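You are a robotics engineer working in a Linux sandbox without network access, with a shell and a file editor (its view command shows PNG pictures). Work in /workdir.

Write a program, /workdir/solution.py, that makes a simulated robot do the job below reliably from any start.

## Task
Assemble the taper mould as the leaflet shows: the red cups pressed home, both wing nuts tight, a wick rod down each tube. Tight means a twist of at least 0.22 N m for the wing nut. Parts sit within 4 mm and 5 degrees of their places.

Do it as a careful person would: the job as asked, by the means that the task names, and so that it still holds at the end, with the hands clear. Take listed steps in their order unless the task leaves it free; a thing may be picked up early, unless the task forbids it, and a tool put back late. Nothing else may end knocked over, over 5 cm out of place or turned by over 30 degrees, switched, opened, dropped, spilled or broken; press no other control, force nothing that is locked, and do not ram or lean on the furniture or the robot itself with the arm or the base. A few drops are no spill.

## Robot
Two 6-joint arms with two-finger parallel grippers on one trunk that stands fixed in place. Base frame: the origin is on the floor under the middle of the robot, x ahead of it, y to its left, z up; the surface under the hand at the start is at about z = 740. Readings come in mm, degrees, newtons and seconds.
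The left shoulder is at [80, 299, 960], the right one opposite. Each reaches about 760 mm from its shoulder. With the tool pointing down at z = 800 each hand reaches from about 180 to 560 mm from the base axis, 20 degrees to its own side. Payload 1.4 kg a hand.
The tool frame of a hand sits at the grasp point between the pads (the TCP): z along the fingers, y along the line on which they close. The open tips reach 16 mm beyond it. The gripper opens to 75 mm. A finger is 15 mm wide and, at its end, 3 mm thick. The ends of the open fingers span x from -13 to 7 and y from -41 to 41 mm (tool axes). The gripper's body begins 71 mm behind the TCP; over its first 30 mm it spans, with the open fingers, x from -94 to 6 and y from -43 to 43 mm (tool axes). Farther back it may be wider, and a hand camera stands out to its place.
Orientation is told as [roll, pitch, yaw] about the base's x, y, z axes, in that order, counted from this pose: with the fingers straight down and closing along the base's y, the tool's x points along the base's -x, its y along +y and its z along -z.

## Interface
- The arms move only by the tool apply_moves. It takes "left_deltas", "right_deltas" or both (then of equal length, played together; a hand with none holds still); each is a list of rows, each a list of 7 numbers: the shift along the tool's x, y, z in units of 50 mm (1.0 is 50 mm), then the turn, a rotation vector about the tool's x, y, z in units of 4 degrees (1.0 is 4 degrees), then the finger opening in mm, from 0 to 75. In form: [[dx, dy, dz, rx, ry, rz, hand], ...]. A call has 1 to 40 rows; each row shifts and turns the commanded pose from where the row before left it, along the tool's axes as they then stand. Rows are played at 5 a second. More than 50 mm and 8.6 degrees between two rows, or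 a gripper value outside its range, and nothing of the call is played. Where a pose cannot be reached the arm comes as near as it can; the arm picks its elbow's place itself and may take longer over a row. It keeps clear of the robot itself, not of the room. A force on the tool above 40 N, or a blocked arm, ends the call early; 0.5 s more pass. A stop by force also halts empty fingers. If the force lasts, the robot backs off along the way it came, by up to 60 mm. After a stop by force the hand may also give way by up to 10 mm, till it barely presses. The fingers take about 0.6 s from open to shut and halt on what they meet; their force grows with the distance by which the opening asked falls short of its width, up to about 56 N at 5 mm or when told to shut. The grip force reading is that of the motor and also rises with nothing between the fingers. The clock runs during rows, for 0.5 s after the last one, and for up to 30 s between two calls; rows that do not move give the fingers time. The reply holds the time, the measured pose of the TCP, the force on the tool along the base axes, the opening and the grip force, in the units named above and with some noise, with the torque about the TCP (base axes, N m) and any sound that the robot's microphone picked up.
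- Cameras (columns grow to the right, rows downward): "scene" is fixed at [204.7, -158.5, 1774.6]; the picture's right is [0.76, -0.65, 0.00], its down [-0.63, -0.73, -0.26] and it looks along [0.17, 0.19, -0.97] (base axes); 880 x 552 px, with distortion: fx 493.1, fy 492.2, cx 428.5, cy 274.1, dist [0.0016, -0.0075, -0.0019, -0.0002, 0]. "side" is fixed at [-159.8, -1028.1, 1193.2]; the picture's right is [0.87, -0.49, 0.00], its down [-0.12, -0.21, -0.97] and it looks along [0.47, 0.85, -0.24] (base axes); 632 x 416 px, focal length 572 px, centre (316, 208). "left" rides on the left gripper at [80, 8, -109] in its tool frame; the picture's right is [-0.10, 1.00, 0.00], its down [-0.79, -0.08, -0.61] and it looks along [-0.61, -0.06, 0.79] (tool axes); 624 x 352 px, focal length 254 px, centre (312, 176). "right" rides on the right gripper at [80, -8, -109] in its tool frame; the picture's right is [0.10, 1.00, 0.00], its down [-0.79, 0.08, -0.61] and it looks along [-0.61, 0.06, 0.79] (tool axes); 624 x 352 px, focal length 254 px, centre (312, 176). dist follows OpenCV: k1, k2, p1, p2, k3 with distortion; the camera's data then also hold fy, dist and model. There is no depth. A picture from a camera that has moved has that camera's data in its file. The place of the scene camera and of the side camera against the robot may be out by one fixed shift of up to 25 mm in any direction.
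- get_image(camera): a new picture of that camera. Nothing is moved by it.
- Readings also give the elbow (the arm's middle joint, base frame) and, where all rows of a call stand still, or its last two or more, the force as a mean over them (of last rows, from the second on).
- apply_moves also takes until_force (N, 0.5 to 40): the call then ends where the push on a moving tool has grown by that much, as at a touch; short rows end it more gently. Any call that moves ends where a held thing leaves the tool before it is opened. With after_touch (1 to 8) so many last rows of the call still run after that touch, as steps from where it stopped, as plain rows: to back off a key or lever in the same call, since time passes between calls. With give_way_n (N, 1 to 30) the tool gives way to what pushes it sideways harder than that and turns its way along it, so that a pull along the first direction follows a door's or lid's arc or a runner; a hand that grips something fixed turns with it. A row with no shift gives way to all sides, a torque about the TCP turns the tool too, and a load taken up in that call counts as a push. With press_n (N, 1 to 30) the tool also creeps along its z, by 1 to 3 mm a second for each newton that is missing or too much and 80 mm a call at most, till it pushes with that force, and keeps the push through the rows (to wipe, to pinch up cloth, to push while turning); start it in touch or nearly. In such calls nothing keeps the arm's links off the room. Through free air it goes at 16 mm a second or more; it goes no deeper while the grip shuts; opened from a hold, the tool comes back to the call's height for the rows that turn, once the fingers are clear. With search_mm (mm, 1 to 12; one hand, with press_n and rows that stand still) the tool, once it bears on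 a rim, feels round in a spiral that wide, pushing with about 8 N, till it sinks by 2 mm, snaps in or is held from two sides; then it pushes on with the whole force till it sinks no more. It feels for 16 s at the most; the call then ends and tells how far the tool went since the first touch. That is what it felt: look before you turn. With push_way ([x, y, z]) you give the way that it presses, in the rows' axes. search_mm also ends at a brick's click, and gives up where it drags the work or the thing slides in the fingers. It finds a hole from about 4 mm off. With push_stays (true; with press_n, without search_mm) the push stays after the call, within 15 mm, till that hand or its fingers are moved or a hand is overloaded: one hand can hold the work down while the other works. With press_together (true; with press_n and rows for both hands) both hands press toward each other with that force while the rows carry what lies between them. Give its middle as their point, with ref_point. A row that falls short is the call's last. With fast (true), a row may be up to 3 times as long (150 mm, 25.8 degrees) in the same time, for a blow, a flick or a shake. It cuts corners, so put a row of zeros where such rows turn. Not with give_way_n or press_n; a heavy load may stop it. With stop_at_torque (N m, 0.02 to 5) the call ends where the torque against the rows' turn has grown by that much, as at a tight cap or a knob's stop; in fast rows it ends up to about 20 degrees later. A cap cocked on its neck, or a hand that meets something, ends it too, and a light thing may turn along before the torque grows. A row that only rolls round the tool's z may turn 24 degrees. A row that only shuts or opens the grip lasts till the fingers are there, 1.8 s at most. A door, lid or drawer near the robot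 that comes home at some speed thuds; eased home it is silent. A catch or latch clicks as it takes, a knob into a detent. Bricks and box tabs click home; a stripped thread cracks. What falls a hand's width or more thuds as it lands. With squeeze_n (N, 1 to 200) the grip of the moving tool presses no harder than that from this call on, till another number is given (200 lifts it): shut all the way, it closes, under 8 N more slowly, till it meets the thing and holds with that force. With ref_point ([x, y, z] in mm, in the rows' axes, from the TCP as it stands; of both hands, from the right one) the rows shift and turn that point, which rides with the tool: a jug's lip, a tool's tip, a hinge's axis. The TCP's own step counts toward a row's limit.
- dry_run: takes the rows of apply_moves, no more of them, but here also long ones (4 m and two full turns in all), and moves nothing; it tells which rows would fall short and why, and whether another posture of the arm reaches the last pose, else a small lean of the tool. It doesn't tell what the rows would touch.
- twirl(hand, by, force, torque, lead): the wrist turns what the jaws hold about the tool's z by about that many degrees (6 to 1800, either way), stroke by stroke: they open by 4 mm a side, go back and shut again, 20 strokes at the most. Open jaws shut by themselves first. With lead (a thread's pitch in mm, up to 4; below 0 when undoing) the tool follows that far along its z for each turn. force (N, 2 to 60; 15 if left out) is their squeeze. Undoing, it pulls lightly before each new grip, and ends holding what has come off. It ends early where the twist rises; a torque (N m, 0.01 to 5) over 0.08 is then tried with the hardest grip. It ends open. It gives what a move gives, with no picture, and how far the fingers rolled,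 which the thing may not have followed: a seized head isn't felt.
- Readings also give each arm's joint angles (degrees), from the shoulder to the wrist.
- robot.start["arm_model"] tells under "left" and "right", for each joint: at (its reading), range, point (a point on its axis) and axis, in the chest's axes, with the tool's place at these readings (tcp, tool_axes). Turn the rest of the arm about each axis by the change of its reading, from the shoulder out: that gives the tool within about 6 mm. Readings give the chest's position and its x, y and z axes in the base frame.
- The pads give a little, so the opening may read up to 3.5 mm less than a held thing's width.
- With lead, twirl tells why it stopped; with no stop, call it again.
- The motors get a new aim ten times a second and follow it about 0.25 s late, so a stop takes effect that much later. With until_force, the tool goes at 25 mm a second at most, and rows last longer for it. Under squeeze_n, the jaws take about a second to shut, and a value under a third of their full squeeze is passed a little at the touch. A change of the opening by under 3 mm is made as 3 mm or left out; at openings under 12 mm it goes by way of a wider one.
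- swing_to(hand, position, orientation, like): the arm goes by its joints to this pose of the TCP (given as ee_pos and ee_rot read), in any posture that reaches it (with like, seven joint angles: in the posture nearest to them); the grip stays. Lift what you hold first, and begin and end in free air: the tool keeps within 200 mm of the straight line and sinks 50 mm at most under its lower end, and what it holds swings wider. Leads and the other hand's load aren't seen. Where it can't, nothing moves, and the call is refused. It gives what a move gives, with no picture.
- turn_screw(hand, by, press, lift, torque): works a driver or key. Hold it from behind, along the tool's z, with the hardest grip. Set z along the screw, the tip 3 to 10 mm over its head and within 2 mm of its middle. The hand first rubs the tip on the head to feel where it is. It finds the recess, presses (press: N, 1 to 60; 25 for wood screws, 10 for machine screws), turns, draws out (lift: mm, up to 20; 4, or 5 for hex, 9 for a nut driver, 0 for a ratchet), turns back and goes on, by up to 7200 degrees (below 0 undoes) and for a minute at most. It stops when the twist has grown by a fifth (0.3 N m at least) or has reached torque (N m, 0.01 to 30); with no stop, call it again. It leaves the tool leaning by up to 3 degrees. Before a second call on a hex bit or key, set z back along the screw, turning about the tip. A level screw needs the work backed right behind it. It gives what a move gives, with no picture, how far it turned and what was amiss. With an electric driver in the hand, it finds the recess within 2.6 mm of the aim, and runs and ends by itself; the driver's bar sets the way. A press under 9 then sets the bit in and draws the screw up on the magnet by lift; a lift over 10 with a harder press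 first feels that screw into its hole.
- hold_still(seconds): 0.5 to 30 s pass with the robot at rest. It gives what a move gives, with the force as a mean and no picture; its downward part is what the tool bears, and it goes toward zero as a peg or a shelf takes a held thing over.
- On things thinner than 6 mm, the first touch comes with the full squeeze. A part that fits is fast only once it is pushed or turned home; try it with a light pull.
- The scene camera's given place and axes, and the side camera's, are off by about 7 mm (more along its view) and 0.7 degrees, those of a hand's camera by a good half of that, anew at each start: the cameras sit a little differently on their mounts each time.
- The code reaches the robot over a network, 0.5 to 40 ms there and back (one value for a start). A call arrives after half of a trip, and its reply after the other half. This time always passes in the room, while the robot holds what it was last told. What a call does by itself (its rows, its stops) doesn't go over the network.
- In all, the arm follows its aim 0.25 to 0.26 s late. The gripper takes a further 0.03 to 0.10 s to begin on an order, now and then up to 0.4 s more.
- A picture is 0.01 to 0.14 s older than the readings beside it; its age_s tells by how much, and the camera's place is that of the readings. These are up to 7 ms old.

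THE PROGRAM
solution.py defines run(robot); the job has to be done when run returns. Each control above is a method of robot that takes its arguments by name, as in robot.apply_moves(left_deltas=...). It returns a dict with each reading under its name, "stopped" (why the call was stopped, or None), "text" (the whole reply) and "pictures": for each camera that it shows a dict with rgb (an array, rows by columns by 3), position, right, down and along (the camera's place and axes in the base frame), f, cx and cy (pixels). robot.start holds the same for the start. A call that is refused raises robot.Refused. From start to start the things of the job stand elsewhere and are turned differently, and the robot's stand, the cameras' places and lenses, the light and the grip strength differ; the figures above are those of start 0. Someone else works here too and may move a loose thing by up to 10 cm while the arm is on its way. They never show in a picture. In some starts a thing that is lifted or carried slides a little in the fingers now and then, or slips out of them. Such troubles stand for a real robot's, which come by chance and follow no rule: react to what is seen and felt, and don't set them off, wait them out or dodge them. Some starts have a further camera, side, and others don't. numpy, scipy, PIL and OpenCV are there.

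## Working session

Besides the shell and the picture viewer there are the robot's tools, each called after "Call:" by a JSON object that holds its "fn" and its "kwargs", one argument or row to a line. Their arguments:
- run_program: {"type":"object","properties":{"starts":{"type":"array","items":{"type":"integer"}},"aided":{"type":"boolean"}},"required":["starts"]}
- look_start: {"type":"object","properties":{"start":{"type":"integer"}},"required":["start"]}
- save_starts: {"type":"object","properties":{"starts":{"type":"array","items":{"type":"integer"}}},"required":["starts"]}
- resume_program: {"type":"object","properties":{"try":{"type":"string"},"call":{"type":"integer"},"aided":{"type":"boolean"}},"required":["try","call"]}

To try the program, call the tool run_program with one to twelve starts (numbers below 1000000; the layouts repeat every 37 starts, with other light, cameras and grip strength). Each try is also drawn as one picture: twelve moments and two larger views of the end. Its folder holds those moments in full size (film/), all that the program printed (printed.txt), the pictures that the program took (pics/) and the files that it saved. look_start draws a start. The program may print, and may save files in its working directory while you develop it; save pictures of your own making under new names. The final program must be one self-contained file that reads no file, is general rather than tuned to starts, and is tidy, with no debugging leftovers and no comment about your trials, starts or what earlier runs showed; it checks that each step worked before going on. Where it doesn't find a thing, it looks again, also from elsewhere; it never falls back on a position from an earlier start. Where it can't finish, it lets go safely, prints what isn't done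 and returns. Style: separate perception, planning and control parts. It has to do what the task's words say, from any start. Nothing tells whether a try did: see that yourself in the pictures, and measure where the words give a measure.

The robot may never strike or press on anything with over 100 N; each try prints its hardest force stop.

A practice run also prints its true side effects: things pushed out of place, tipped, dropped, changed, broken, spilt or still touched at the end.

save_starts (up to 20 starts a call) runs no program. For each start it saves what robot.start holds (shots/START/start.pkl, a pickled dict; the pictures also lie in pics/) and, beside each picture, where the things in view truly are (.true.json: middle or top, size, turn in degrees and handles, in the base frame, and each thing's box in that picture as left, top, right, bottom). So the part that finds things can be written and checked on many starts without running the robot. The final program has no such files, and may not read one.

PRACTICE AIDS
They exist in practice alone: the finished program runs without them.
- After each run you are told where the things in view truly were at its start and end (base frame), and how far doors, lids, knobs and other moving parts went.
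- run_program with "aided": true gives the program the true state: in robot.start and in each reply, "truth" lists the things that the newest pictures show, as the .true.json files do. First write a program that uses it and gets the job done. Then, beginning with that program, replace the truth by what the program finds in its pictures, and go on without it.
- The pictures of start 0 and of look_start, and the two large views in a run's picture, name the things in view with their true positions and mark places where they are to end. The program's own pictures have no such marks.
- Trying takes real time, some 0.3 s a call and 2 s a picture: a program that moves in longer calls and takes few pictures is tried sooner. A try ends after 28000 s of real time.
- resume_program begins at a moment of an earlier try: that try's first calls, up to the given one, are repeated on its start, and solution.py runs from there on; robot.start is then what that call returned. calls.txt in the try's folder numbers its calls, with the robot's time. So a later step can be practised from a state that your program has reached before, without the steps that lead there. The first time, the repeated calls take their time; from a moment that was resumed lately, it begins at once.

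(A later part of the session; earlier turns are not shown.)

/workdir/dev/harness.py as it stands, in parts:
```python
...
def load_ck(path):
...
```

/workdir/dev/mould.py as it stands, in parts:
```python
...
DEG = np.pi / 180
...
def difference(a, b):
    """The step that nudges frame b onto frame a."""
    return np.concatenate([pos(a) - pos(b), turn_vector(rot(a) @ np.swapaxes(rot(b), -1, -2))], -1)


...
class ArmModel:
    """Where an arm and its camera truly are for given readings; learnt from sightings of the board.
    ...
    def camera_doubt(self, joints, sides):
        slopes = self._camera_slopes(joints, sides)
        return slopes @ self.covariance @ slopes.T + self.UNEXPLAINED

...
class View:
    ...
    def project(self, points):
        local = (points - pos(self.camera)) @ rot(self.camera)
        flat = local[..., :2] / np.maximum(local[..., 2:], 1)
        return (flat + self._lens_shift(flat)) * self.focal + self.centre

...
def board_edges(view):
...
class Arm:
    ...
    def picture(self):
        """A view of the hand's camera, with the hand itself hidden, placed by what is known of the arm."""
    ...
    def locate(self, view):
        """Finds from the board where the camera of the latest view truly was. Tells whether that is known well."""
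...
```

View /workdir/tmp/a.png

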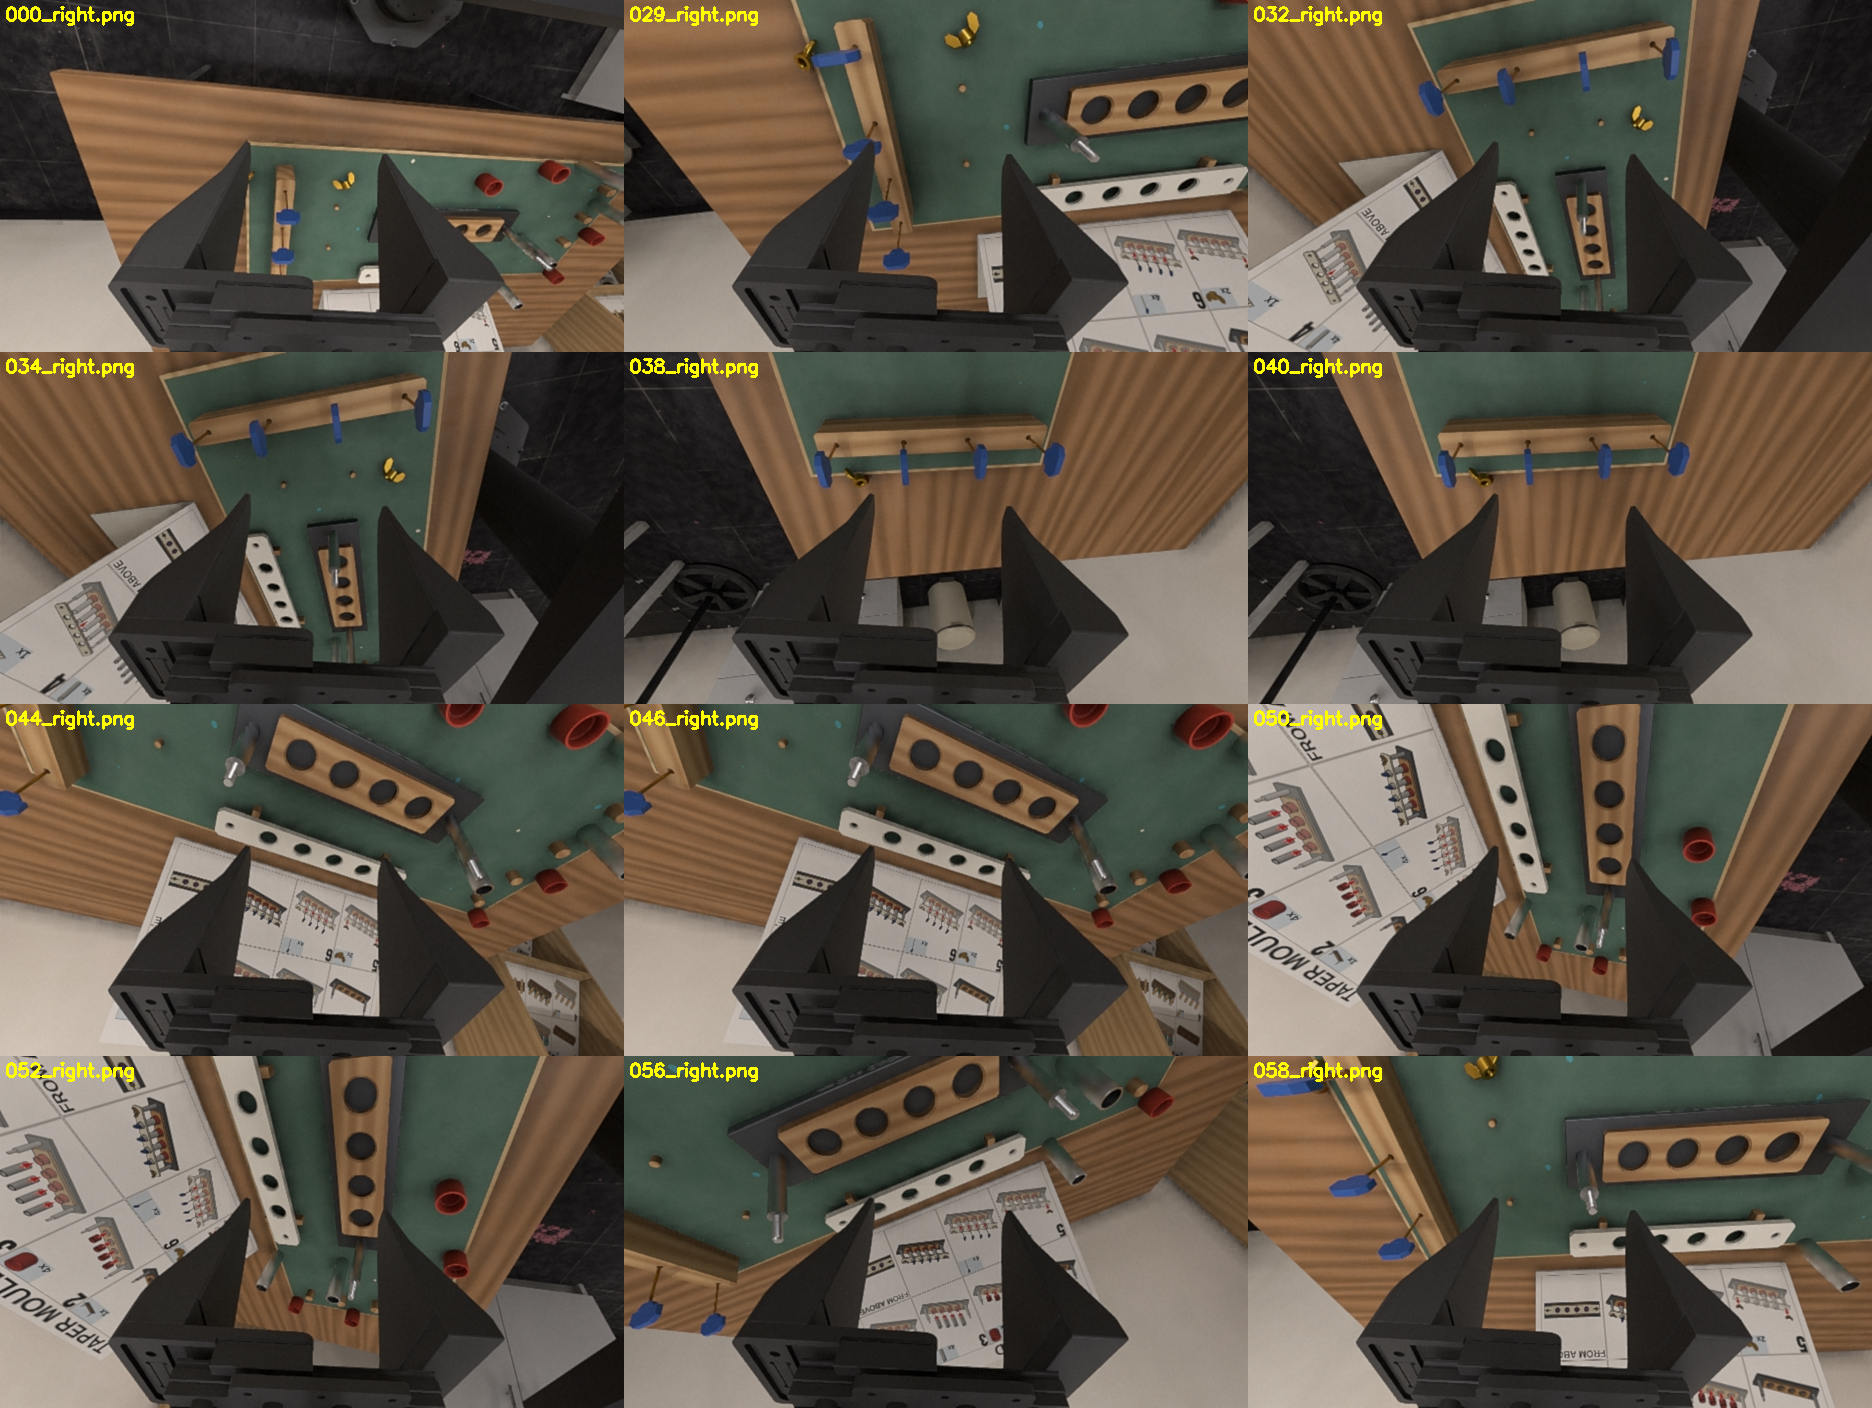

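```bash
cd /workdir/dev; cat src/c_kinematics.py src/e_board.py
```

```text
# ======================================================================================================
# Kinematics
# ======================================================================================================
# Joints are counted alike for both arms: azimuth, shoulder, elbow, wrist pitch, wrist lean, roll. At zero
# the upper arm stands upright, the forearm points ahead and the fingers point down.

SIDES = {"left": 1, "right": -1}
SHOULDER_OFFSET, UPPER_ARM, FOREARM, WRIST_LINK = 20.0, 264.0, 252.24, 74.0
WRIST_TO_TCP = np.array([44.0, 0.0, 166.3])
FINGERS_DOWN = np.diag([-1.0, 1.0, -1.0])
JOINT_ZERO = np.array([0, 0, 103.76, 76.24, 90, 0]) * DEG
JOINT_LOW = np.array([-148, -88, 2, -88, 2, -118]) * DEG - JOINT_ZERO
JOINT_HIGH = np.array([148, 118, 175, 88, 178, 118]) * DEG - JOINT_ZERO
LINK_WEIGHTS = np.array([1.4, 1.0, 0.45, 0.4, 0.7]) * 9.81e-3


def shoulder_frame(side):
    return pose(position=(60, 300 * SIDES[side], 960))


def read_pose(position, angles):
    return pose(Rotation.from_euler("xyz", angles, degrees=True).as_matrix() @ FINGERS_DOWN, position)


def pose_angles(frame):
    return Rotation.from_matrix(rot(frame) @ FINGERS_DOWN).as_euler("xyz", degrees=True)


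def read_joints(side, angles):
    mirror = SIDES[side]
    return (np.delete(angles, 2) * DEG - JOINT_ZERO) * [-mirror, 1, 1, 1, mirror, mirror]


def chain(joints):
    """Points and axes of the six joints, and the tool's pose, in the shoulder's frame."""
    azimuth, shoulder, elbow, pitch, lean, roll = np.moveaxis(joints, -1, 0)
    plane = about(EZ, azimuth)
    upper, fore, link = (plane @ about(EY, a) for a in (shoulder, shoulder + elbow, shoulder + elbow + pitch))
    tool = link @ about(EX, lean) @ about(EZ, roll) @ FINGERS_DOWN
    points = np.cumsum([0 * plane[..., 0], SHOULDER_OFFSET * plane[..., 0], UPPER_ARM * upper[..., 2],
                        FOREARM * fore[..., 0], -WRIST_LINK * link[..., 2], 0 * plane[..., 0]], 0)
    axes = [plane[..., 2], plane[..., 1], plane[..., 1], plane[..., 1], link[..., 0], -tool[..., 2]]
    return np.moveaxis(points, 0, -2), np.stack(axes, -2), pose(tool, points[-1] + tool @ WRIST_TO_TCP)


def forward(joints):
    return chain(joints)[2]


def inverse(tool):
    """Joints for tool poses in the shoulder's frame, and how much farther the arm could stretch."""
    wrist = pos(tool) - rot(tool) @ WRIST_TO_TCP
    azimuth = np.arctan2(wrist[..., 1], wrist[..., 0])
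    m = about(EZ, -azimuth) @ rot(tool) @ FINGERS_DOWN
    pitch = np.arctan2(m[..., 0, 2], m[..., 2, 2])
    out = norm(wrist[..., :2]) - SHOULDER_OFFSET + WRIST_LINK * np.sin(pitch)
    up = wrist[..., 2] + WRIST_LINK * np.cos(pitch)
    span = np.hypot(out, up)
    bend = np.arccos(np.clip((span ** 2 - UPPER_ARM ** 2 - FOREARM ** 2) / (2 * UPPER_ARM * FOREARM), -1, 1))
    shoulder = np.arctan2(out, up) - np.arctan2(FOREARM * np.sin(bend), UPPER_ARM + FOREARM * np.cos(bend))
    elbow = bend - np.pi / 2
    joints = [azimuth, shoulder, elbow, pitch - shoulder - elbow, -np.arcsin(np.clip(m[..., 1, 2], -1, 1)),
              np.arctan2(m[..., 1, 0], m[..., 1, 1])]
    return np.stack(joints, -1), UPPER_ARM + FOREARM - span


def jacobian(joints, point=(0, 0, 0)):
    """Shift of a point that rides with the tool, and the tool's turn, for each joint (6 x 6)."""
    points, axes, tool = chain(joints)
    lever = carry(tool, point)[..., None, :] - points
    return np.swapaxes(np.concatenate([np.cross(axes, lever), axes], -1), -1, -2)


def gravity_torques(joints):
    """The torque in N m that the arm's own weight puts on each joint."""
    points, axes, tool = chain(joints)
    hand = points[..., 4:5, :] + (rot(tool) @ (5, 0, 70))[..., None, :]
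    centres = np.concatenate([(points[..., 1:4, :] + points[..., 2:5, :]) / 2, points[..., 4:5, :], hand], -2)
    beyond = np.arange(5) >= np.array([0, 0, 1, 2, 4, 4])[:, None]
    levers = ((centres[..., None, :, :] - points[..., None, :]) * (beyond * LINK_WEIGHTS)[..., None]).sum(-2)
    return (np.cross(levers, -EZ) * axes).sum(-1)


class ArmModel:
    """Where an arm and its camera truly are for given readings; learnt from sightings of the board.

    The unknowns are the shoulder's pose, the joints' offsets, their sag under the arm's weight, their play
    (which takes the side of the last motion), and the camera's seat on the hand.
    """

    BASE, OFFSET, SAG, PLAY, SEAT = (slice(i, i + 6) for i in range(0, 30, 6))
    EXPECTED = np.r_[0, 0, 0, np.r_[0, -0.8, 0, np.zeros(6), 0, 0.04, 0.03, 0.5, 0.15, 0.05,
                                    -0.16, -0.045, -0.02, -0.015, -0.05, -0.04] * DEG, np.zeros(6)]
    SPREAD = np.r_[18, 18, 8, np.r_[0.6, 0.6, 1.0, 1.5, 1.0, 1.0, 2.5, 2.5, 3.0, 0.01, 0.04, 0.04, 0.25, 0.3, 0.3,
                                    0.03, 0.02, 0.03, 0.03, 0.03, 0.04] * DEG, 4, 4, 4, np.full(3, 0.45 * DEG)]
    UNEXPLAINED = np.diag(np.r_[np.full(3, 0.35), np.full(3, 0.06 * DEG)] ** 2)

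    def __init__(self, shoulder, camera_seat):
        self.nominal_shoulder, self.nominal_seat = shoulder, camera_seat
        self.values, self.covariance = self.EXPECTED.copy(), np.diag(self.SPREAD ** 2)
        self.sightings, self.seat_sightings = [], []

    def shoulder(self, values=None):
        return nudged(self.nominal_shoulder, (self.values if values is None else values)[..., self.BASE])

    def seat(self, values=None):
        return nudged(self.nominal_seat, (self.values if values is None else values)[..., self.SEAT])

    def joint_errors(self, joints, sides, values=None):
        v = self.values if values is None else values
        return v[..., self.OFFSET] + v[..., self.SAG] * gravity_torques(joints) + v[..., self.PLAY] * sides

    def tool(self, joints, sides=0.0, values=None):
        return self.shoulder(values) @ forward(joints + self.joint_errors(joints, sides, values))

    def camera(self, joints, sides, values=None):
        return self.tool(joints, sides, values) @ self.seat(values)

    def solve(self, tool):
        """The joint readings at which the tool truly has these poses, and the stretch that is left."""
        joints, stretch = inverse(invert(self.shoulder()) @ tool)
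        return joints - self.joint_errors(joints, 0.0), stretch

    def _camera_slopes(self, joints, sides):
        steps = np.diag(self.SPREAD * 1e-3)
        moved = self.camera(joints[..., None, :], sides[..., None, :], self.values + steps)
        change = difference(moved, self.camera(joints, sides)[..., None, :, :]) / np.diag(steps)[:, None]
        return np.swapaxes(change, -1, -2)

    def camera_doubt(self, joints, sides):
        slopes = self._camera_slopes(joints, sides)
        return slopes @ self.covariance @ slopes.T + self.UNEXPLAINED

    def learn_seat(self, seat, information):
        self.seat_sightings.append((seat, information))
        self._refit()

    def learn(self, joints, sides, camera, information):
        weight = np.linalg.solve(np.eye(6) + information @ self.UNEXPLAINED, information)
        self.sightings.append((joints, sides, camera, weight))
        del self.sightings[12:-48]
        self._refit()

    def _refit(self):
        for _ in range(3):
            normal = np.diag(self.SPREAD ** -2.0)
            pull = normal @ (self.EXPECTED - self.values)
            for seat, information in self.seat_sightings:
                weight = information / len(self.seat_sightings)
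                normal[self.SEAT, self.SEAT] += weight
                pull[self.SEAT] += weight @ difference(seat, self.seat())
            if self.sightings:
                joints, sides, cameras, weights = map(np.array, zip(*self.sightings))
                slopes, errors = self._camera_slopes(joints, sides), difference(cameras, self.camera(joints, sides))
                misfit = np.einsum("ni,nij,nj->n", errors, weights, errors)
                weights = weights / (1 + misfit / (20 + 3 * np.median(misfit)))[:, None, None]
                weighted = np.swapaxes(slopes, 1, 2) @ weights
                normal += (weighted @ slopes).sum(0)
                pull += (weighted @ errors[..., None]).sum(0)[:, 0]
            self.covariance = np.linalg.inv(normal)
            self.values = self.values + self.covariance @ pull


# ======================================================================================================
# Perception: the board and the fingers
# ======================================================================================================

FIXED_SCREENS = bounds([BASE, BLOCK, RACK] + POSTS, -1)


def box_edges(view, box, contrast, spacing, near_level):
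    """The four sides of a box: the top edges of the far ones, the near ones at a given level or not at all."""
    low, high = box.min(0), box.max(0)
    ring = np.array([(low[0], low[1]), (high[0], low[1]), high[:2], (low[0], high[1]), low[:2]])
    edges = []
    for a, b in zip(ring[:-1], ring[1:]):
        near = np.cross(np.r_[b - a, 0], EZ)[:2] @ (pos(view.camera)[:2] - a) > 0
        level = near_level if near else high[2]
        if level:
            edges.append(path_edges(np.array([(*a, level), (*b, level)]), contrast, spacing, trim=6))
    return edges


def board_edges(view):
    edges = (box_edges(view, MAT, GREEN, 8, MAT[:, 2].max()) + box_edges(view, BASE, OFF_GREEN, 6, None)
             + box_edges(view, BLOCK, LIT_WOOD, 6, BLOCK_TOP) + box_edges(view, RACK, WOOD, 7, MAT_TOP)
             + [circle_edges((0, y, BLOCK_TOP - 2.2), 16.5, HOLE_IN_WOOD) for y in SOCKETS]
             + [circle_edges((x, y, top), radius, LIT_WOOD, int(radius) + 3) for x, y, radius, top in PEGS])
    edges = np.concatenate(edges)
    return edges[~view.behind(edges[:, 0], FIXED_SCREENS)]


def colour_marks():
    """Places on and round the board, each with 1 where it is green and -1 where it is wood."""
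    x, y = grid(np.arange(-190, 200, 20.0), np.arange(-410, 420, 20.0))
    on_mat = (x > -145) & (x < 165) & (abs(y) < 375)
    bare = ~((abs(x) < 50) & (abs(y) < 160)) & ~((x > 90) & (abs(y) < 160) & on_mat) & ~(abs(y + 320) < 30)
    marks = [np.c_[x, y, np.where(on_mat, MAT_TOP, TABLE_TOP), np.where(on_mat, 1, -1)][bare]]
    for box in (BLOCK, RACK):
        low, high = box.min(0), box.max(0)
        x, y = grid(np.arange(low[0] + 6, high[0], 14), np.arange(low[1] + 6, high[1], 14))
        marks.append(np.stack(np.broadcast_arrays(x, y, high[2], -2), 1))
    marks = np.concatenate(marks)
    return marks[:, :3], marks[:, 3]


def greenness(view, blur):
    return np.clip(3 * view.cue(GREEN, blur), -1, 1)


def likely_cameras(view, cameras, count):
    """Those of many camera poses from which the picture's colours suit the board best."""
    points, signs = colour_marks()
    green, scores = greenness(view, 2.0), []
    for batch in np.array_split(cameras, len(cameras) // 200 + 1):
        seen = carry(view.camera @ invert(batch), points)
        scores.append((view.sample(green, view.project(seen)) * view.shows(seen)) @ signs)
    return cameras[np.argsort(-np.concatenate(scores))[:count]]


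def locate_camera(view, doubt, random):
    """Fits a view's camera to the board. Where it may be far off, several rough guesses are tried."""
    start = view.camera
    blur = view.focal[0] * np.sqrt(np.trace(doubt[:3, :3]) / 200 ** 2 + np.trace(doubt[3:, 3:]))
    if blur < 5:
        fits = [fit_camera([view], board_edges, start, doubt, (8, 4, 3) if blur > 1.5 else (4, 3))]
    else:
        samples = nudged(start, random.multivariate_normal(np.zeros(6), doubt, 2000))
        fits = [fit_camera([view], board_edges, start, doubt, (24, 16, 10, 6, 3, 3), guess)
                for guess in [start, *likely_cameras(view, samples, 4)]]
    view.camera = start
    return max(fits, key=lambda fit: fit.found - fit.surprise)


def find_board(picture):
    """The board's frame in the robot's, from a picture; None if it doesn't show."""
    view, step = View(picture), 6.0
    xs, ys = np.arange(0, 1100, step), np.arange(-900, 900, step)
    floor = np.stack(np.broadcast_arrays(xs[:, None], ys, MAT_TOP), -1)
    green = (view.sample(greenness(view, 1.0), view.project(floor)) * view.shows(floor)).astype(np.float32)
    points, signs = colour_marks()
    best = (-np.inf, None)
    for yaw in np.arange(-45, 45.1, 1.5) * DEG:
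        cells = np.round(points @ about(EZ, yaw).T / step).astype(int)[:, :2] + 80
        pattern = np.zeros((161, 161), np.float32)
        np.add.at(pattern, tuple(cells.T), signs)
        scores = cv2.filter2D(green, -1, pattern, borderType=cv2.BORDER_CONSTANT)
        i, j = np.unravel_index(scores.argmax(), scores.shape)
        best = max(best, (scores[i, j], pose(about(EZ, yaw), (xs[i], ys[j], 0))), key=lambda entry: entry[0])
    view = View(picture, invert(best[1]))
    start = view.camera
    fit = fit_camera([view], board_edges, start, spread(20, 1.5), (10, 6, 3, 3))
    if fit.found < 80:
        return None
    board = best[1] @ start @ invert(fit.frame)
    return pose(about(EZ, yaw_of(board)), carry(board, MAT_TOP * EZ) * (1, 1, 0))


def finger_edges(view):
    outline = FINGER_OUTLINE + (0, WIDE_OPEN / 2, 0)
    return np.concatenate([path_edges(line, DARK, 2, trim=0.8) for line in (outline, outline[::-1] * (1, -1, 1))])


def locate_seat(picture, seat):
    """The camera's pose on the hand, from a picture of the open fingers."""
    view = View(picture)
    guesses = [shifted(seat, shift) for shift in np.r_[np.zeros((1, 3)), 7 * np.eye(3), -7 * np.eye(3)]]
    fits = [fit_camera([view], finger_edges, seat, spread(4, 0.45), (12, 6, 3, 2), guess) for guess in guesses]
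    return max(fits, key=lambda fit: fit.found - fit.surprise)
```

```bash
cd /workdir/dev; cat src/d_edges.py; head -c 700 ../runs/028_start123/pics/029_right.json; echo; sed -n 20,34p ../runs/028_start123/calls.txt | cut -c1-200
```

```text
# ======================================================================================================
# Perception: pictures and edges
# ======================================================================================================
# An edge list is an array (n, 3, 3): for each sample its point, its direction (the inside lies to the left
# as seen from the camera), and the weights of log R, G, B whose sum rises from the inside to the outside.


def screened(points, eyes, screens):
    """Whether boxes, given by their bounds, stand between the points and the eyes."""
    way = eyes - points
    way = np.where(abs(way) < 1e-9, 1e-9, way)
    shares = (screens - points[..., None, None, :]) / way[:, None, None]
    enter, leave = shares.min(2).max(2), shares.max(2).min(2)
    return ((leave > enter) & (enter * norm(way)[:, None] > 3) & (enter < 1)).any(1)


class View:
    """A picture with its camera, and a mask of the pixels that nothing of the robot hides."""

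    def __init__(self, picture, frame=np.eye(4)):
        self.rgb = picture["rgb"]
        self.focal = np.array([picture["f"], picture.get("fy", picture["f"])])
        self.centre = np.array([picture["cx"], picture["cy"]]) - 0.5
        self.distortion = picture.get("dist")
        u, _, vt = np.linalg.svd(np.stack([picture["right"], picture["down"], picture["along"]], 1))
        self.camera = frame @ pose(u @ vt, picture["position"])
        self.size = np.array(self.rgb.shape[1::-1])
        self.free = np.ones(self.rgb.shape[:2], np.uint8)
        self.mat_colour, self.likenesses = None, {}

    def depth(self, points):
        return (points - pos(self.camera)) @ axis_of(self.camera)

    def scale(self, points):
        """Pixels for each mm at these points."""
        return self.focal[0] / np.maximum(self.depth(points), 1)

    def _lens_shift(self, flat):
        if self.distortion is None:
            return 0
        k1, k2, p1, p2, k3 = self.distortion
        a, b = flat[..., 0], flat[..., 1]
        r2 = np.minimum(a * a + b * b, 2)
        slant = np.stack([2 * p1 * a * b + p2 * (r2 + 2 * a * a), p1 * (r2 + 2 * b * b) + 2 * p2 * a * b], -1)
        return flat * (r2 * (k1 + r2 * (k2 + r2 * k3)))[..., None] + slant

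    def lens_shift_at(self, pixel):
        return self._lens_shift((pixel - self.centre) / self.focal) * self.focal

    def project(self, points):
        local = (points - pos(self.camera)) @ rot(self.camera)
        flat = local[..., :2] / np.maximum(local[..., 2:], 1)
        return (flat + self._lens_shift(flat)) * self.focal + self.centre

    def ray(self, pixels):
        flat = (pixels - self.centre) / self.focal
        flat = flat - self._lens_shift(flat)
        return np.concatenate([flat, np.ones_like(flat[..., :1])], -1) @ rot(self.camera).T

    def at_height(self, pixels, height):
        ray = self.ray(pixels)
        return pos(self.camera) + ray * (height - pos(self.camera)[2]) / np.minimum(ray[..., 2:], -1e-3)

    def sample(self, image, pixels):
        column, row = np.moveaxis(np.clip(pixels + 0.5, 0, self.size - 1).astype(int), -1, 0)
        return image[row, column]

    def shows_pixels(self, pixels):
        return ((pixels > 2) & (pixels < self.size - 3)).all(-1) & (self.sample(self.free, pixels) > 0)

    def shows(self, points):
        return (self.depth(points) > 20) & self.shows_pixels(self.project(points))

    def behind(self, points, screens):
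        return screened(points, pos(self.camera), screens)

    def paint(self, image, pieces, value, margin=0):
        """Fills the outlines of convex pieces into an image."""
        for piece in pieces:
            depths = self.depth(piece) - 8
            if depths.min() < 0 < depths.max():
                front, back = grid(np.flatnonzero(depths > 0), np.flatnonzero(depths <= 0))
                share = depths[front] / (depths[front] - depths[back])
                piece = np.r_[piece[depths > 0], piece[front] + share[:, None] * (piece[back] - piece[front])]
            if depths.max() > 0:
                outline = cv2.convexHull((np.clip(self.project(piece), -3e4, 3e4) * 8).astype(np.int32))
                cv2.fillConvexPoly(image, outline, value, shift=3)
                if margin:
                    cv2.polylines(image, [outline], True, value, 2 * margin, shift=3)
        return image

    def hide(self, pieces, margin=3):
        self.paint(self.free, pieces, 0, margin)

    def cue(self, contrast, blur=0.0):
        """How much each pixel looks like the inside of an edge with this contrast."""
        image = np.log(self.rgb + np.float32(12)) @ -np.float32(contrast)
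        return cv2.GaussianBlur(image, (0, 0), blur) if blur else image


def path_edges(points, contrast, spacing, trim=0.0):
    """Samples along a polyline, but for a stretch at each corner."""
    edges = [np.zeros((0, 3, 3))]
    for a, b in zip(points[:-1], points[1:]):
        length, way = norm(b - a) - 2 * trim, unit(b - a)
        count = max(1, int(length / spacing))
        places = a + (trim + (np.arange(count) + 0.5) / count * length)[:, None] * way
        edges.append(np.stack(np.broadcast_arrays(places, way, contrast), 1))
    return np.concatenate(edges)


def circle_edges(centre, radius, contrast, count=24):
    angles = np.arange(count) * 2 * np.pi / count
    return np.stack(np.broadcast_arrays(centre + radius * heading(angles), heading(angles + np.pi / 2), contrast), 1)


def moved_edges(frame, edges):
    return np.stack([carry(frame, edges[:, 0]), edges[:, 1] @ rot(frame).T, edges[:, 2]], 1)


def silhouette_edges(view, pieces, contrast, spacing=2.5):
    """Samples along the outline that a set of convex pieces has in a view."""
    outlines, edges = [], []
    for piece in pieces:
        pixels = view.project(piece).astype(np.float32)
        order = cv2.convexHull(pixels, clockwise=True, returnPoints=False)[:, 0]
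        ring, flat = piece[np.r_[order, order[0]]], pixels[np.r_[order, order[0]]]
        run = np.r_[0, np.cumsum(norm(np.diff(flat, axis=0)))]
        stations = np.linspace(0, run[-1], int(np.clip(run[-1] / spacing, 8, 120)), endpoint=False)
        side = np.minimum(np.searchsorted(run, stations, "right") - 1, len(order) - 1)
        share = ((stations - run[side]) / (run[side + 1] - run[side] + 1e-9))[:, None]
        way = ring[side + 1] - ring[side]
        edges.append(np.stack(np.broadcast_arrays(ring[side] + share * way, unit(way), contrast), 1))
        outlines.append(flat)
    for i, own in enumerate(edges):
        pixels = view.project(own[:, 0])
        for flat in outlines[:i] + outlines[i + 1:]:
            way = unit(np.diff(flat, axis=0))
            offset = pixels[:, None] - flat[:-1]
            outside = (offset[..., 1] * way[:, 0] - offset[..., 0] * way[:, 1]).max(1) > 0.7
            own, pixels = own[outside], pixels[outside]
        edges[i] = own
    return np.concatenate(edges)


def search_edges(view, edges, reach):
    """Looks for each edge within some pixels; gives the pixels found, the normals, and the steps' heights."""
    pixels = view.project(edges[:, 0])
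    along = unit(view.project(edges[:, 0] + 0.1 * edges[:, 1]) - pixels)
    normals = np.stack([-along[:, 1], along[:, 0]], 1)
    offsets = np.arange(-reach - 3, reach + 3.01, 0.5)
    lines = pixels[:, None] + offsets[:, None] * normals[:, None]
    strips = [cv2.remap(view.rgb, (lines + k * along[:, None]).astype(np.float32), None, cv2.INTER_LINEAR,
                        borderMode=cv2.BORDER_REPLICATE) for k in (-1, 0, 1)]
    profile = np.mean(strips, 0, dtype=np.float32)
    cue = np.einsum("nsc,nc->ns", np.log(profile + 12), edges[:, 2])
    steps = cue[:, 9:-3] - cue[:, 3:-9]
    best = np.argmax(np.minimum(steps, 1.2) * (1 - 0.5 * (offsets[6:-6] / reach) ** 2), 1)
    rows, near = np.arange(len(edges)), np.arange(-4, 5)
    light = profile[rows[:, None], best[:, None] + 6 + near] ** 2.2
    inside, outside = light[:, 0], light[:, -1]
    own_share = (outside * inside).sum(1) / ((inside * inside).sum(1) + 1e-6)
    by_colour = abs(edges[:, 2].sum(1)) < 1e-6
    change = outside - inside * np.where(by_colour, own_share, 1)[:, None]
    slope = np.einsum("nkc,nc->nk", light[:, 2:] - light[:, :-2], change)
    slope = np.maximum(slope - 0.4 * slope.max(1, keepdims=True), 0) + 1e-9
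    found = pixels + (offsets[best + 6] + 0.5 * (slope @ near[1:-1]) / slope.sum(1))[:, None] * normals
    return found, normals, steps[rows, best] * view.shows_pixels(found)


@dataclass
class Fit:
    """A pose found from edges: how well they fix it, and how many of those in sight were found there."""

    frame: np.ndarray
    information: np.ndarray
    found: int = 0
    sought: int = 0
    surprise: float = 0.0

    @property
    def share(self):
        return self.found / max(self.sought, 1)


def fit_pose(views, outline, start, doubt, reaches, guess=None):
    """Moves a frame till the edges that outline(view, frame) gives lie on those in the pictures.

    The frame is believed to be near start, with the covariance doubt.
    """
    fit, prior = Fit(start if guess is None else guess, np.zeros((6, 6))), np.linalg.inv(doubt)
    for reach in reaches:
        matches, fit.sought = [], 0
        for view in views:
            edges = outline(view, fit.frame)
            edges = edges[view.shows(edges[:, 0])]
            fit.sought += len(edges)
            if len(edges):
                pixels, normals, steps = search_edges(view, edges, reach)
                seen = steps > 0.15
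                matches.append((view, carry(invert(fit.frame), edges[seen, 0]), pixels[seen], normals[seen]))
        if not matches:
            fit.found = 0
            break
        tolerance = max(0.6, reach / 4)
        for _ in range(3):
            errors, slopes = map(np.concatenate, zip(*(edge_equations(fit.frame, *match) for match in matches)))
            weighted = slopes.T / (1 + (errors / tolerance) ** 2) ** 2 / tolerance ** 2
            fit.information, fit.found = weighted @ slopes, int((abs(errors) < 1).sum())
            pull = weighted @ errors + prior @ difference(start, fit.frame)
            fit.frame = nudged(fit.frame, np.linalg.solve(fit.information + prior, pull))
    step = difference(fit.frame, start)
    fit.surprise = step @ prior @ step
    return fit


def edge_equations(frame, view, local_points, pixels, normals):
    points = carry(frame, local_points)
    seen = (points - pos(view.camera)) @ rot(view.camera)
    depth, across = np.maximum(seen[:, 2:], 1), normals * view.focal
    slopes = np.c_[across / depth, -(across * seen[:, :2]).sum(1, keepdims=True) / depth ** 2] @ rot(view.camera).T
    return ((pixels - view.project(points)) * normals).sum(1), np.c_[slopes, np.cross(points - pos(frame), slopes)]


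def fit_camera(views, outline, start, doubt, reaches, guess=None):
    """Finds the camera's pose from the edges of fixed things, which outline(view) gives."""
    for view in views:
        view.camera = start
    guess = None if guess is None else start @ invert(guess) @ start
    edges = {view: outline(view) for view in views}
    fit = fit_pose(views, lambda view, frame: moved_edges(frame @ invert(start), edges[view]), start, doubt, reaches,
                   guess)
    fit.frame = start @ invert(fit.frame) @ start
    return fit


def spread(shift, angle, frame=np.eye(4)):
    """A pose's covariance from its deviations in mm and degrees along a frame's axes."""
    axes = np.kron(np.eye(2), rot(frame))
    return axes @ np.diag(np.r_[np.ones(3) * shift, np.ones(3) * angle * DEG] ** 2) @ axes.T
{"position": [384.9, -375.0, 1047.3], "right": [0.1362, 0.9906, -0.0132], "down": [0.6749, -0.0829, 0.7333], "along": [0.7253, -0.1088, -0.6798], "f": 254.5, "cx": 312.0, "cy": 176.0, "age_s": 0.038}
20 36.5 s get_image
21 41.6 s apply_moves
22 44.6 s apply_moves
23 44.6 s get_image
24 48.6 s apply_moves
25 48.6 s get_image
26 49.6 s apply_moves
27 49.6 s get_image
28 50.6 s apply_moves
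29 56.5 s apply_moves
30 56.6 s get_image
31 57.6 s apply_moves
32 57.6 s get_image
33 58.6 s apply_moves
34 62.7 s apply_moves
```

```bash
cd /workdir/dev; cat > t47.py <<'EOF'
"""replay camera locating: t47.py RUN side ck n"""
import sys,json,glob
from harness import *
run,side,ck,N=sys.argv[1],sys.argv[2],sys.argv[3],int(sys.argv[4])
R=f'/workdir/runs/{run}'
job,c,base=load_ck(f'{R}/ck/{ck}.pkl')
arm=job.hands[side].arm
rec=[r for r in pickle.load(open(f'{R}/rec.pkl','rb')) if r[2]==side]
calls=[l.split() for l in open(f'{R}/calls.txt') if l[0].isdigit()]
gets=[int(l[0]) for l in calls if l[3]=='get_image']
pics=sorted([f for f in glob.glob(f'{R}/pics/*.png') if not f.split('/')[-1].startswith('000')],key=lambda f:int(f.split('/')[-1].split('_')[0]))
print(len(gets),len(pics))
def load(f):
    p=json.load(open(f[:-3]+'json')); p['rgb']=cv2.imread(f)[...,::-1].copy(); return p
class Fake:
    def get_image(s,camera): return {'pictures':{camera:s.pic}}
arm.robot=Fake()
n=0; ims=[]
for g,f in zip(gets,pics):
    if g<=c or side not in f.split('/')[-1]: continue
    r=[r for r in rec if r[0]<=g][-1]
    arm.command,arm.joints,arm.width=r[3],r[4],r[8]
    arm.robot.pic=load(f)
    view=arm.picture(); start=view.camera
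    doubt=arm.model.camera_doubt(arm.joints,arm.play_sides)
    ok=arm.locate(view); fit=view.fit
    print(g,f.split('/')[-1],ok,fit.found,fit.sought,round(fit.surprise),'d',difference(fit.frame,start)/[1,1,1,DEG,DEG,DEG],'doubt',np.sqrt(np.diag(doubt))/[1,1,1,DEG,DEG,DEG])
    if ok: print('     z',(arm.model.values-ArmModel.EXPECTED)/ArmModel.SPREAD)
    view.camera=fit.frame; im=view.rgb[...,::-1].copy()
    for p in view.project(board_edges(view)[:,0]): cv2.circle(im,tuple(np.clip(p,-99,999).astype(int).tolist()),1,(0,255,255),-1)
    ims.append(im)
    n+=1
    if n>=N: break
while len(ims)%3: ims.append(ims[0]*0)
cv2.imwrite('/workdir/tmp/a.png',np.vstack([np.hstack(ims[i:i+3]) for i in range(0,len(ims),3)]))
print(arm.model.seat_sightings and [difference(s,arm.model.nominal_seat)/[1,1,1,DEG,DEG,DEG] for s,_ in arm.model.seat_sightings])
EOF
OMP_NUM_THREADS=1 python3 t47.py 028_start123 right 20 12
```

```text
263 263
23 029_right.png True 290 332 24 d [-2.6  1.1 -3.4  4.7 13.1  1.6] doubt [19.5 21.9 11.7  2.6  3.   3.5]
     z [ 0.9 -0.3 -0.3  0.4  1.1  0.1  0.2  1.9  1.6  3.6  0.7  0.3  0.   0.8  0.3  0.1  0.   0.   0.   0.   0.   0.  -0.   0.  -0.  -0.6  0.2  0.5  0.6 -0.3]
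25 032_right.png False 58 379 4 d [ 0.2 -0.   0.9 -0.4 -0.2  0.1] doubt [1.  0.9 1.  0.3 0.3 0.1]
27 034_right.png False 57 380 6 d [ 0.2 -0.6  0.4 -0.3 -0.3  0.1] doubt [1.  0.9 1.  0.3 0.3 0.1]
30 038_right.png False 6 139 2 d [ 1.6 -0.9  0.9  0.2 -0.3  0.1] doubt [1.7 1.4 1.2 0.3 0.3 0.2]
32 040_right.png False 6 139 0 d [ 0.1 -0.2  0.2 -0.1 -0.   0. ] doubt [1.8 1.4 1.2 0.3 0.3 0.2]
35 044_right.png False 295 414 72 d [16.5 -2.1 10.9  0.6 -1.5 -0.3] doubt [5.  1.8 1.9 0.4 0.3 0.2]
37 046_right.png False 293 414 74 d [16.4 -2.4 10.8  0.6 -1.5 -0.3] doubt [5.  1.8 1.9 0.4 0.3 0.2]
40 050_right.png False 262 345 71 d [12.3 -0.4 13.6  0.4 -2.5 -0.5] doubt [5.5 2.1 2.6 0.6 0.4 0.2]
42 052_right.png False 249 345 64 d [12.2  0.6 14.3  0.2 -2.5 -0.6] doubt [5.5 2.2 2.6 0.6 0.4 0.2]
45 056_right.png True 222 362 37 d [18.5  8.2  8.7 -0.8 -2.4 -1.1] doubt [5.8 2.5 3.  0.7 0.5 0.4]
     z [ 0.9  1.6  1.2  3.5  0.6 -1.  -1.5  2.9  0.7  3.2 -0.2  1.5  0.   2.9 -0.2 -1.1  0.   0.  -0.4  0.6 -0.2  0.5 -0.1 -0.7 -0.  -0.7  0.2  0.2  0.7 -0.6]
47 058_right.png False 6 394 0 d [ 0.2 -0.1 -0.1  0.  -0.  -0. ] doubt [0.6 0.8 0.6 0.1 0.1 0.1]
49 060_right.png False 6 395 1 d [ 0.1 -0.4 -0.2 -0.  -0.  -0. ] doubt [0.6 0.8 0.6 0.1 0.1 0.1]
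[array([-0.1, -2.4,  0.9,  0.2,  0.2, -0.2]), array([-0.1, -2.4,  0.9,  0.2,  0.3, -0.2]), array([-0.1, -2.4,  0.8,  0.2,  0.3, -0.1]), array([ 0. , -2.4,  0.9,  0.2,  0.2, -0.1]), array([ 0. , -2.3,  0.9,  0.2,  0.2, -0.1]), array([-0.1, -2.4,  0.9,  0.1,  0.3, -0.1])]
```

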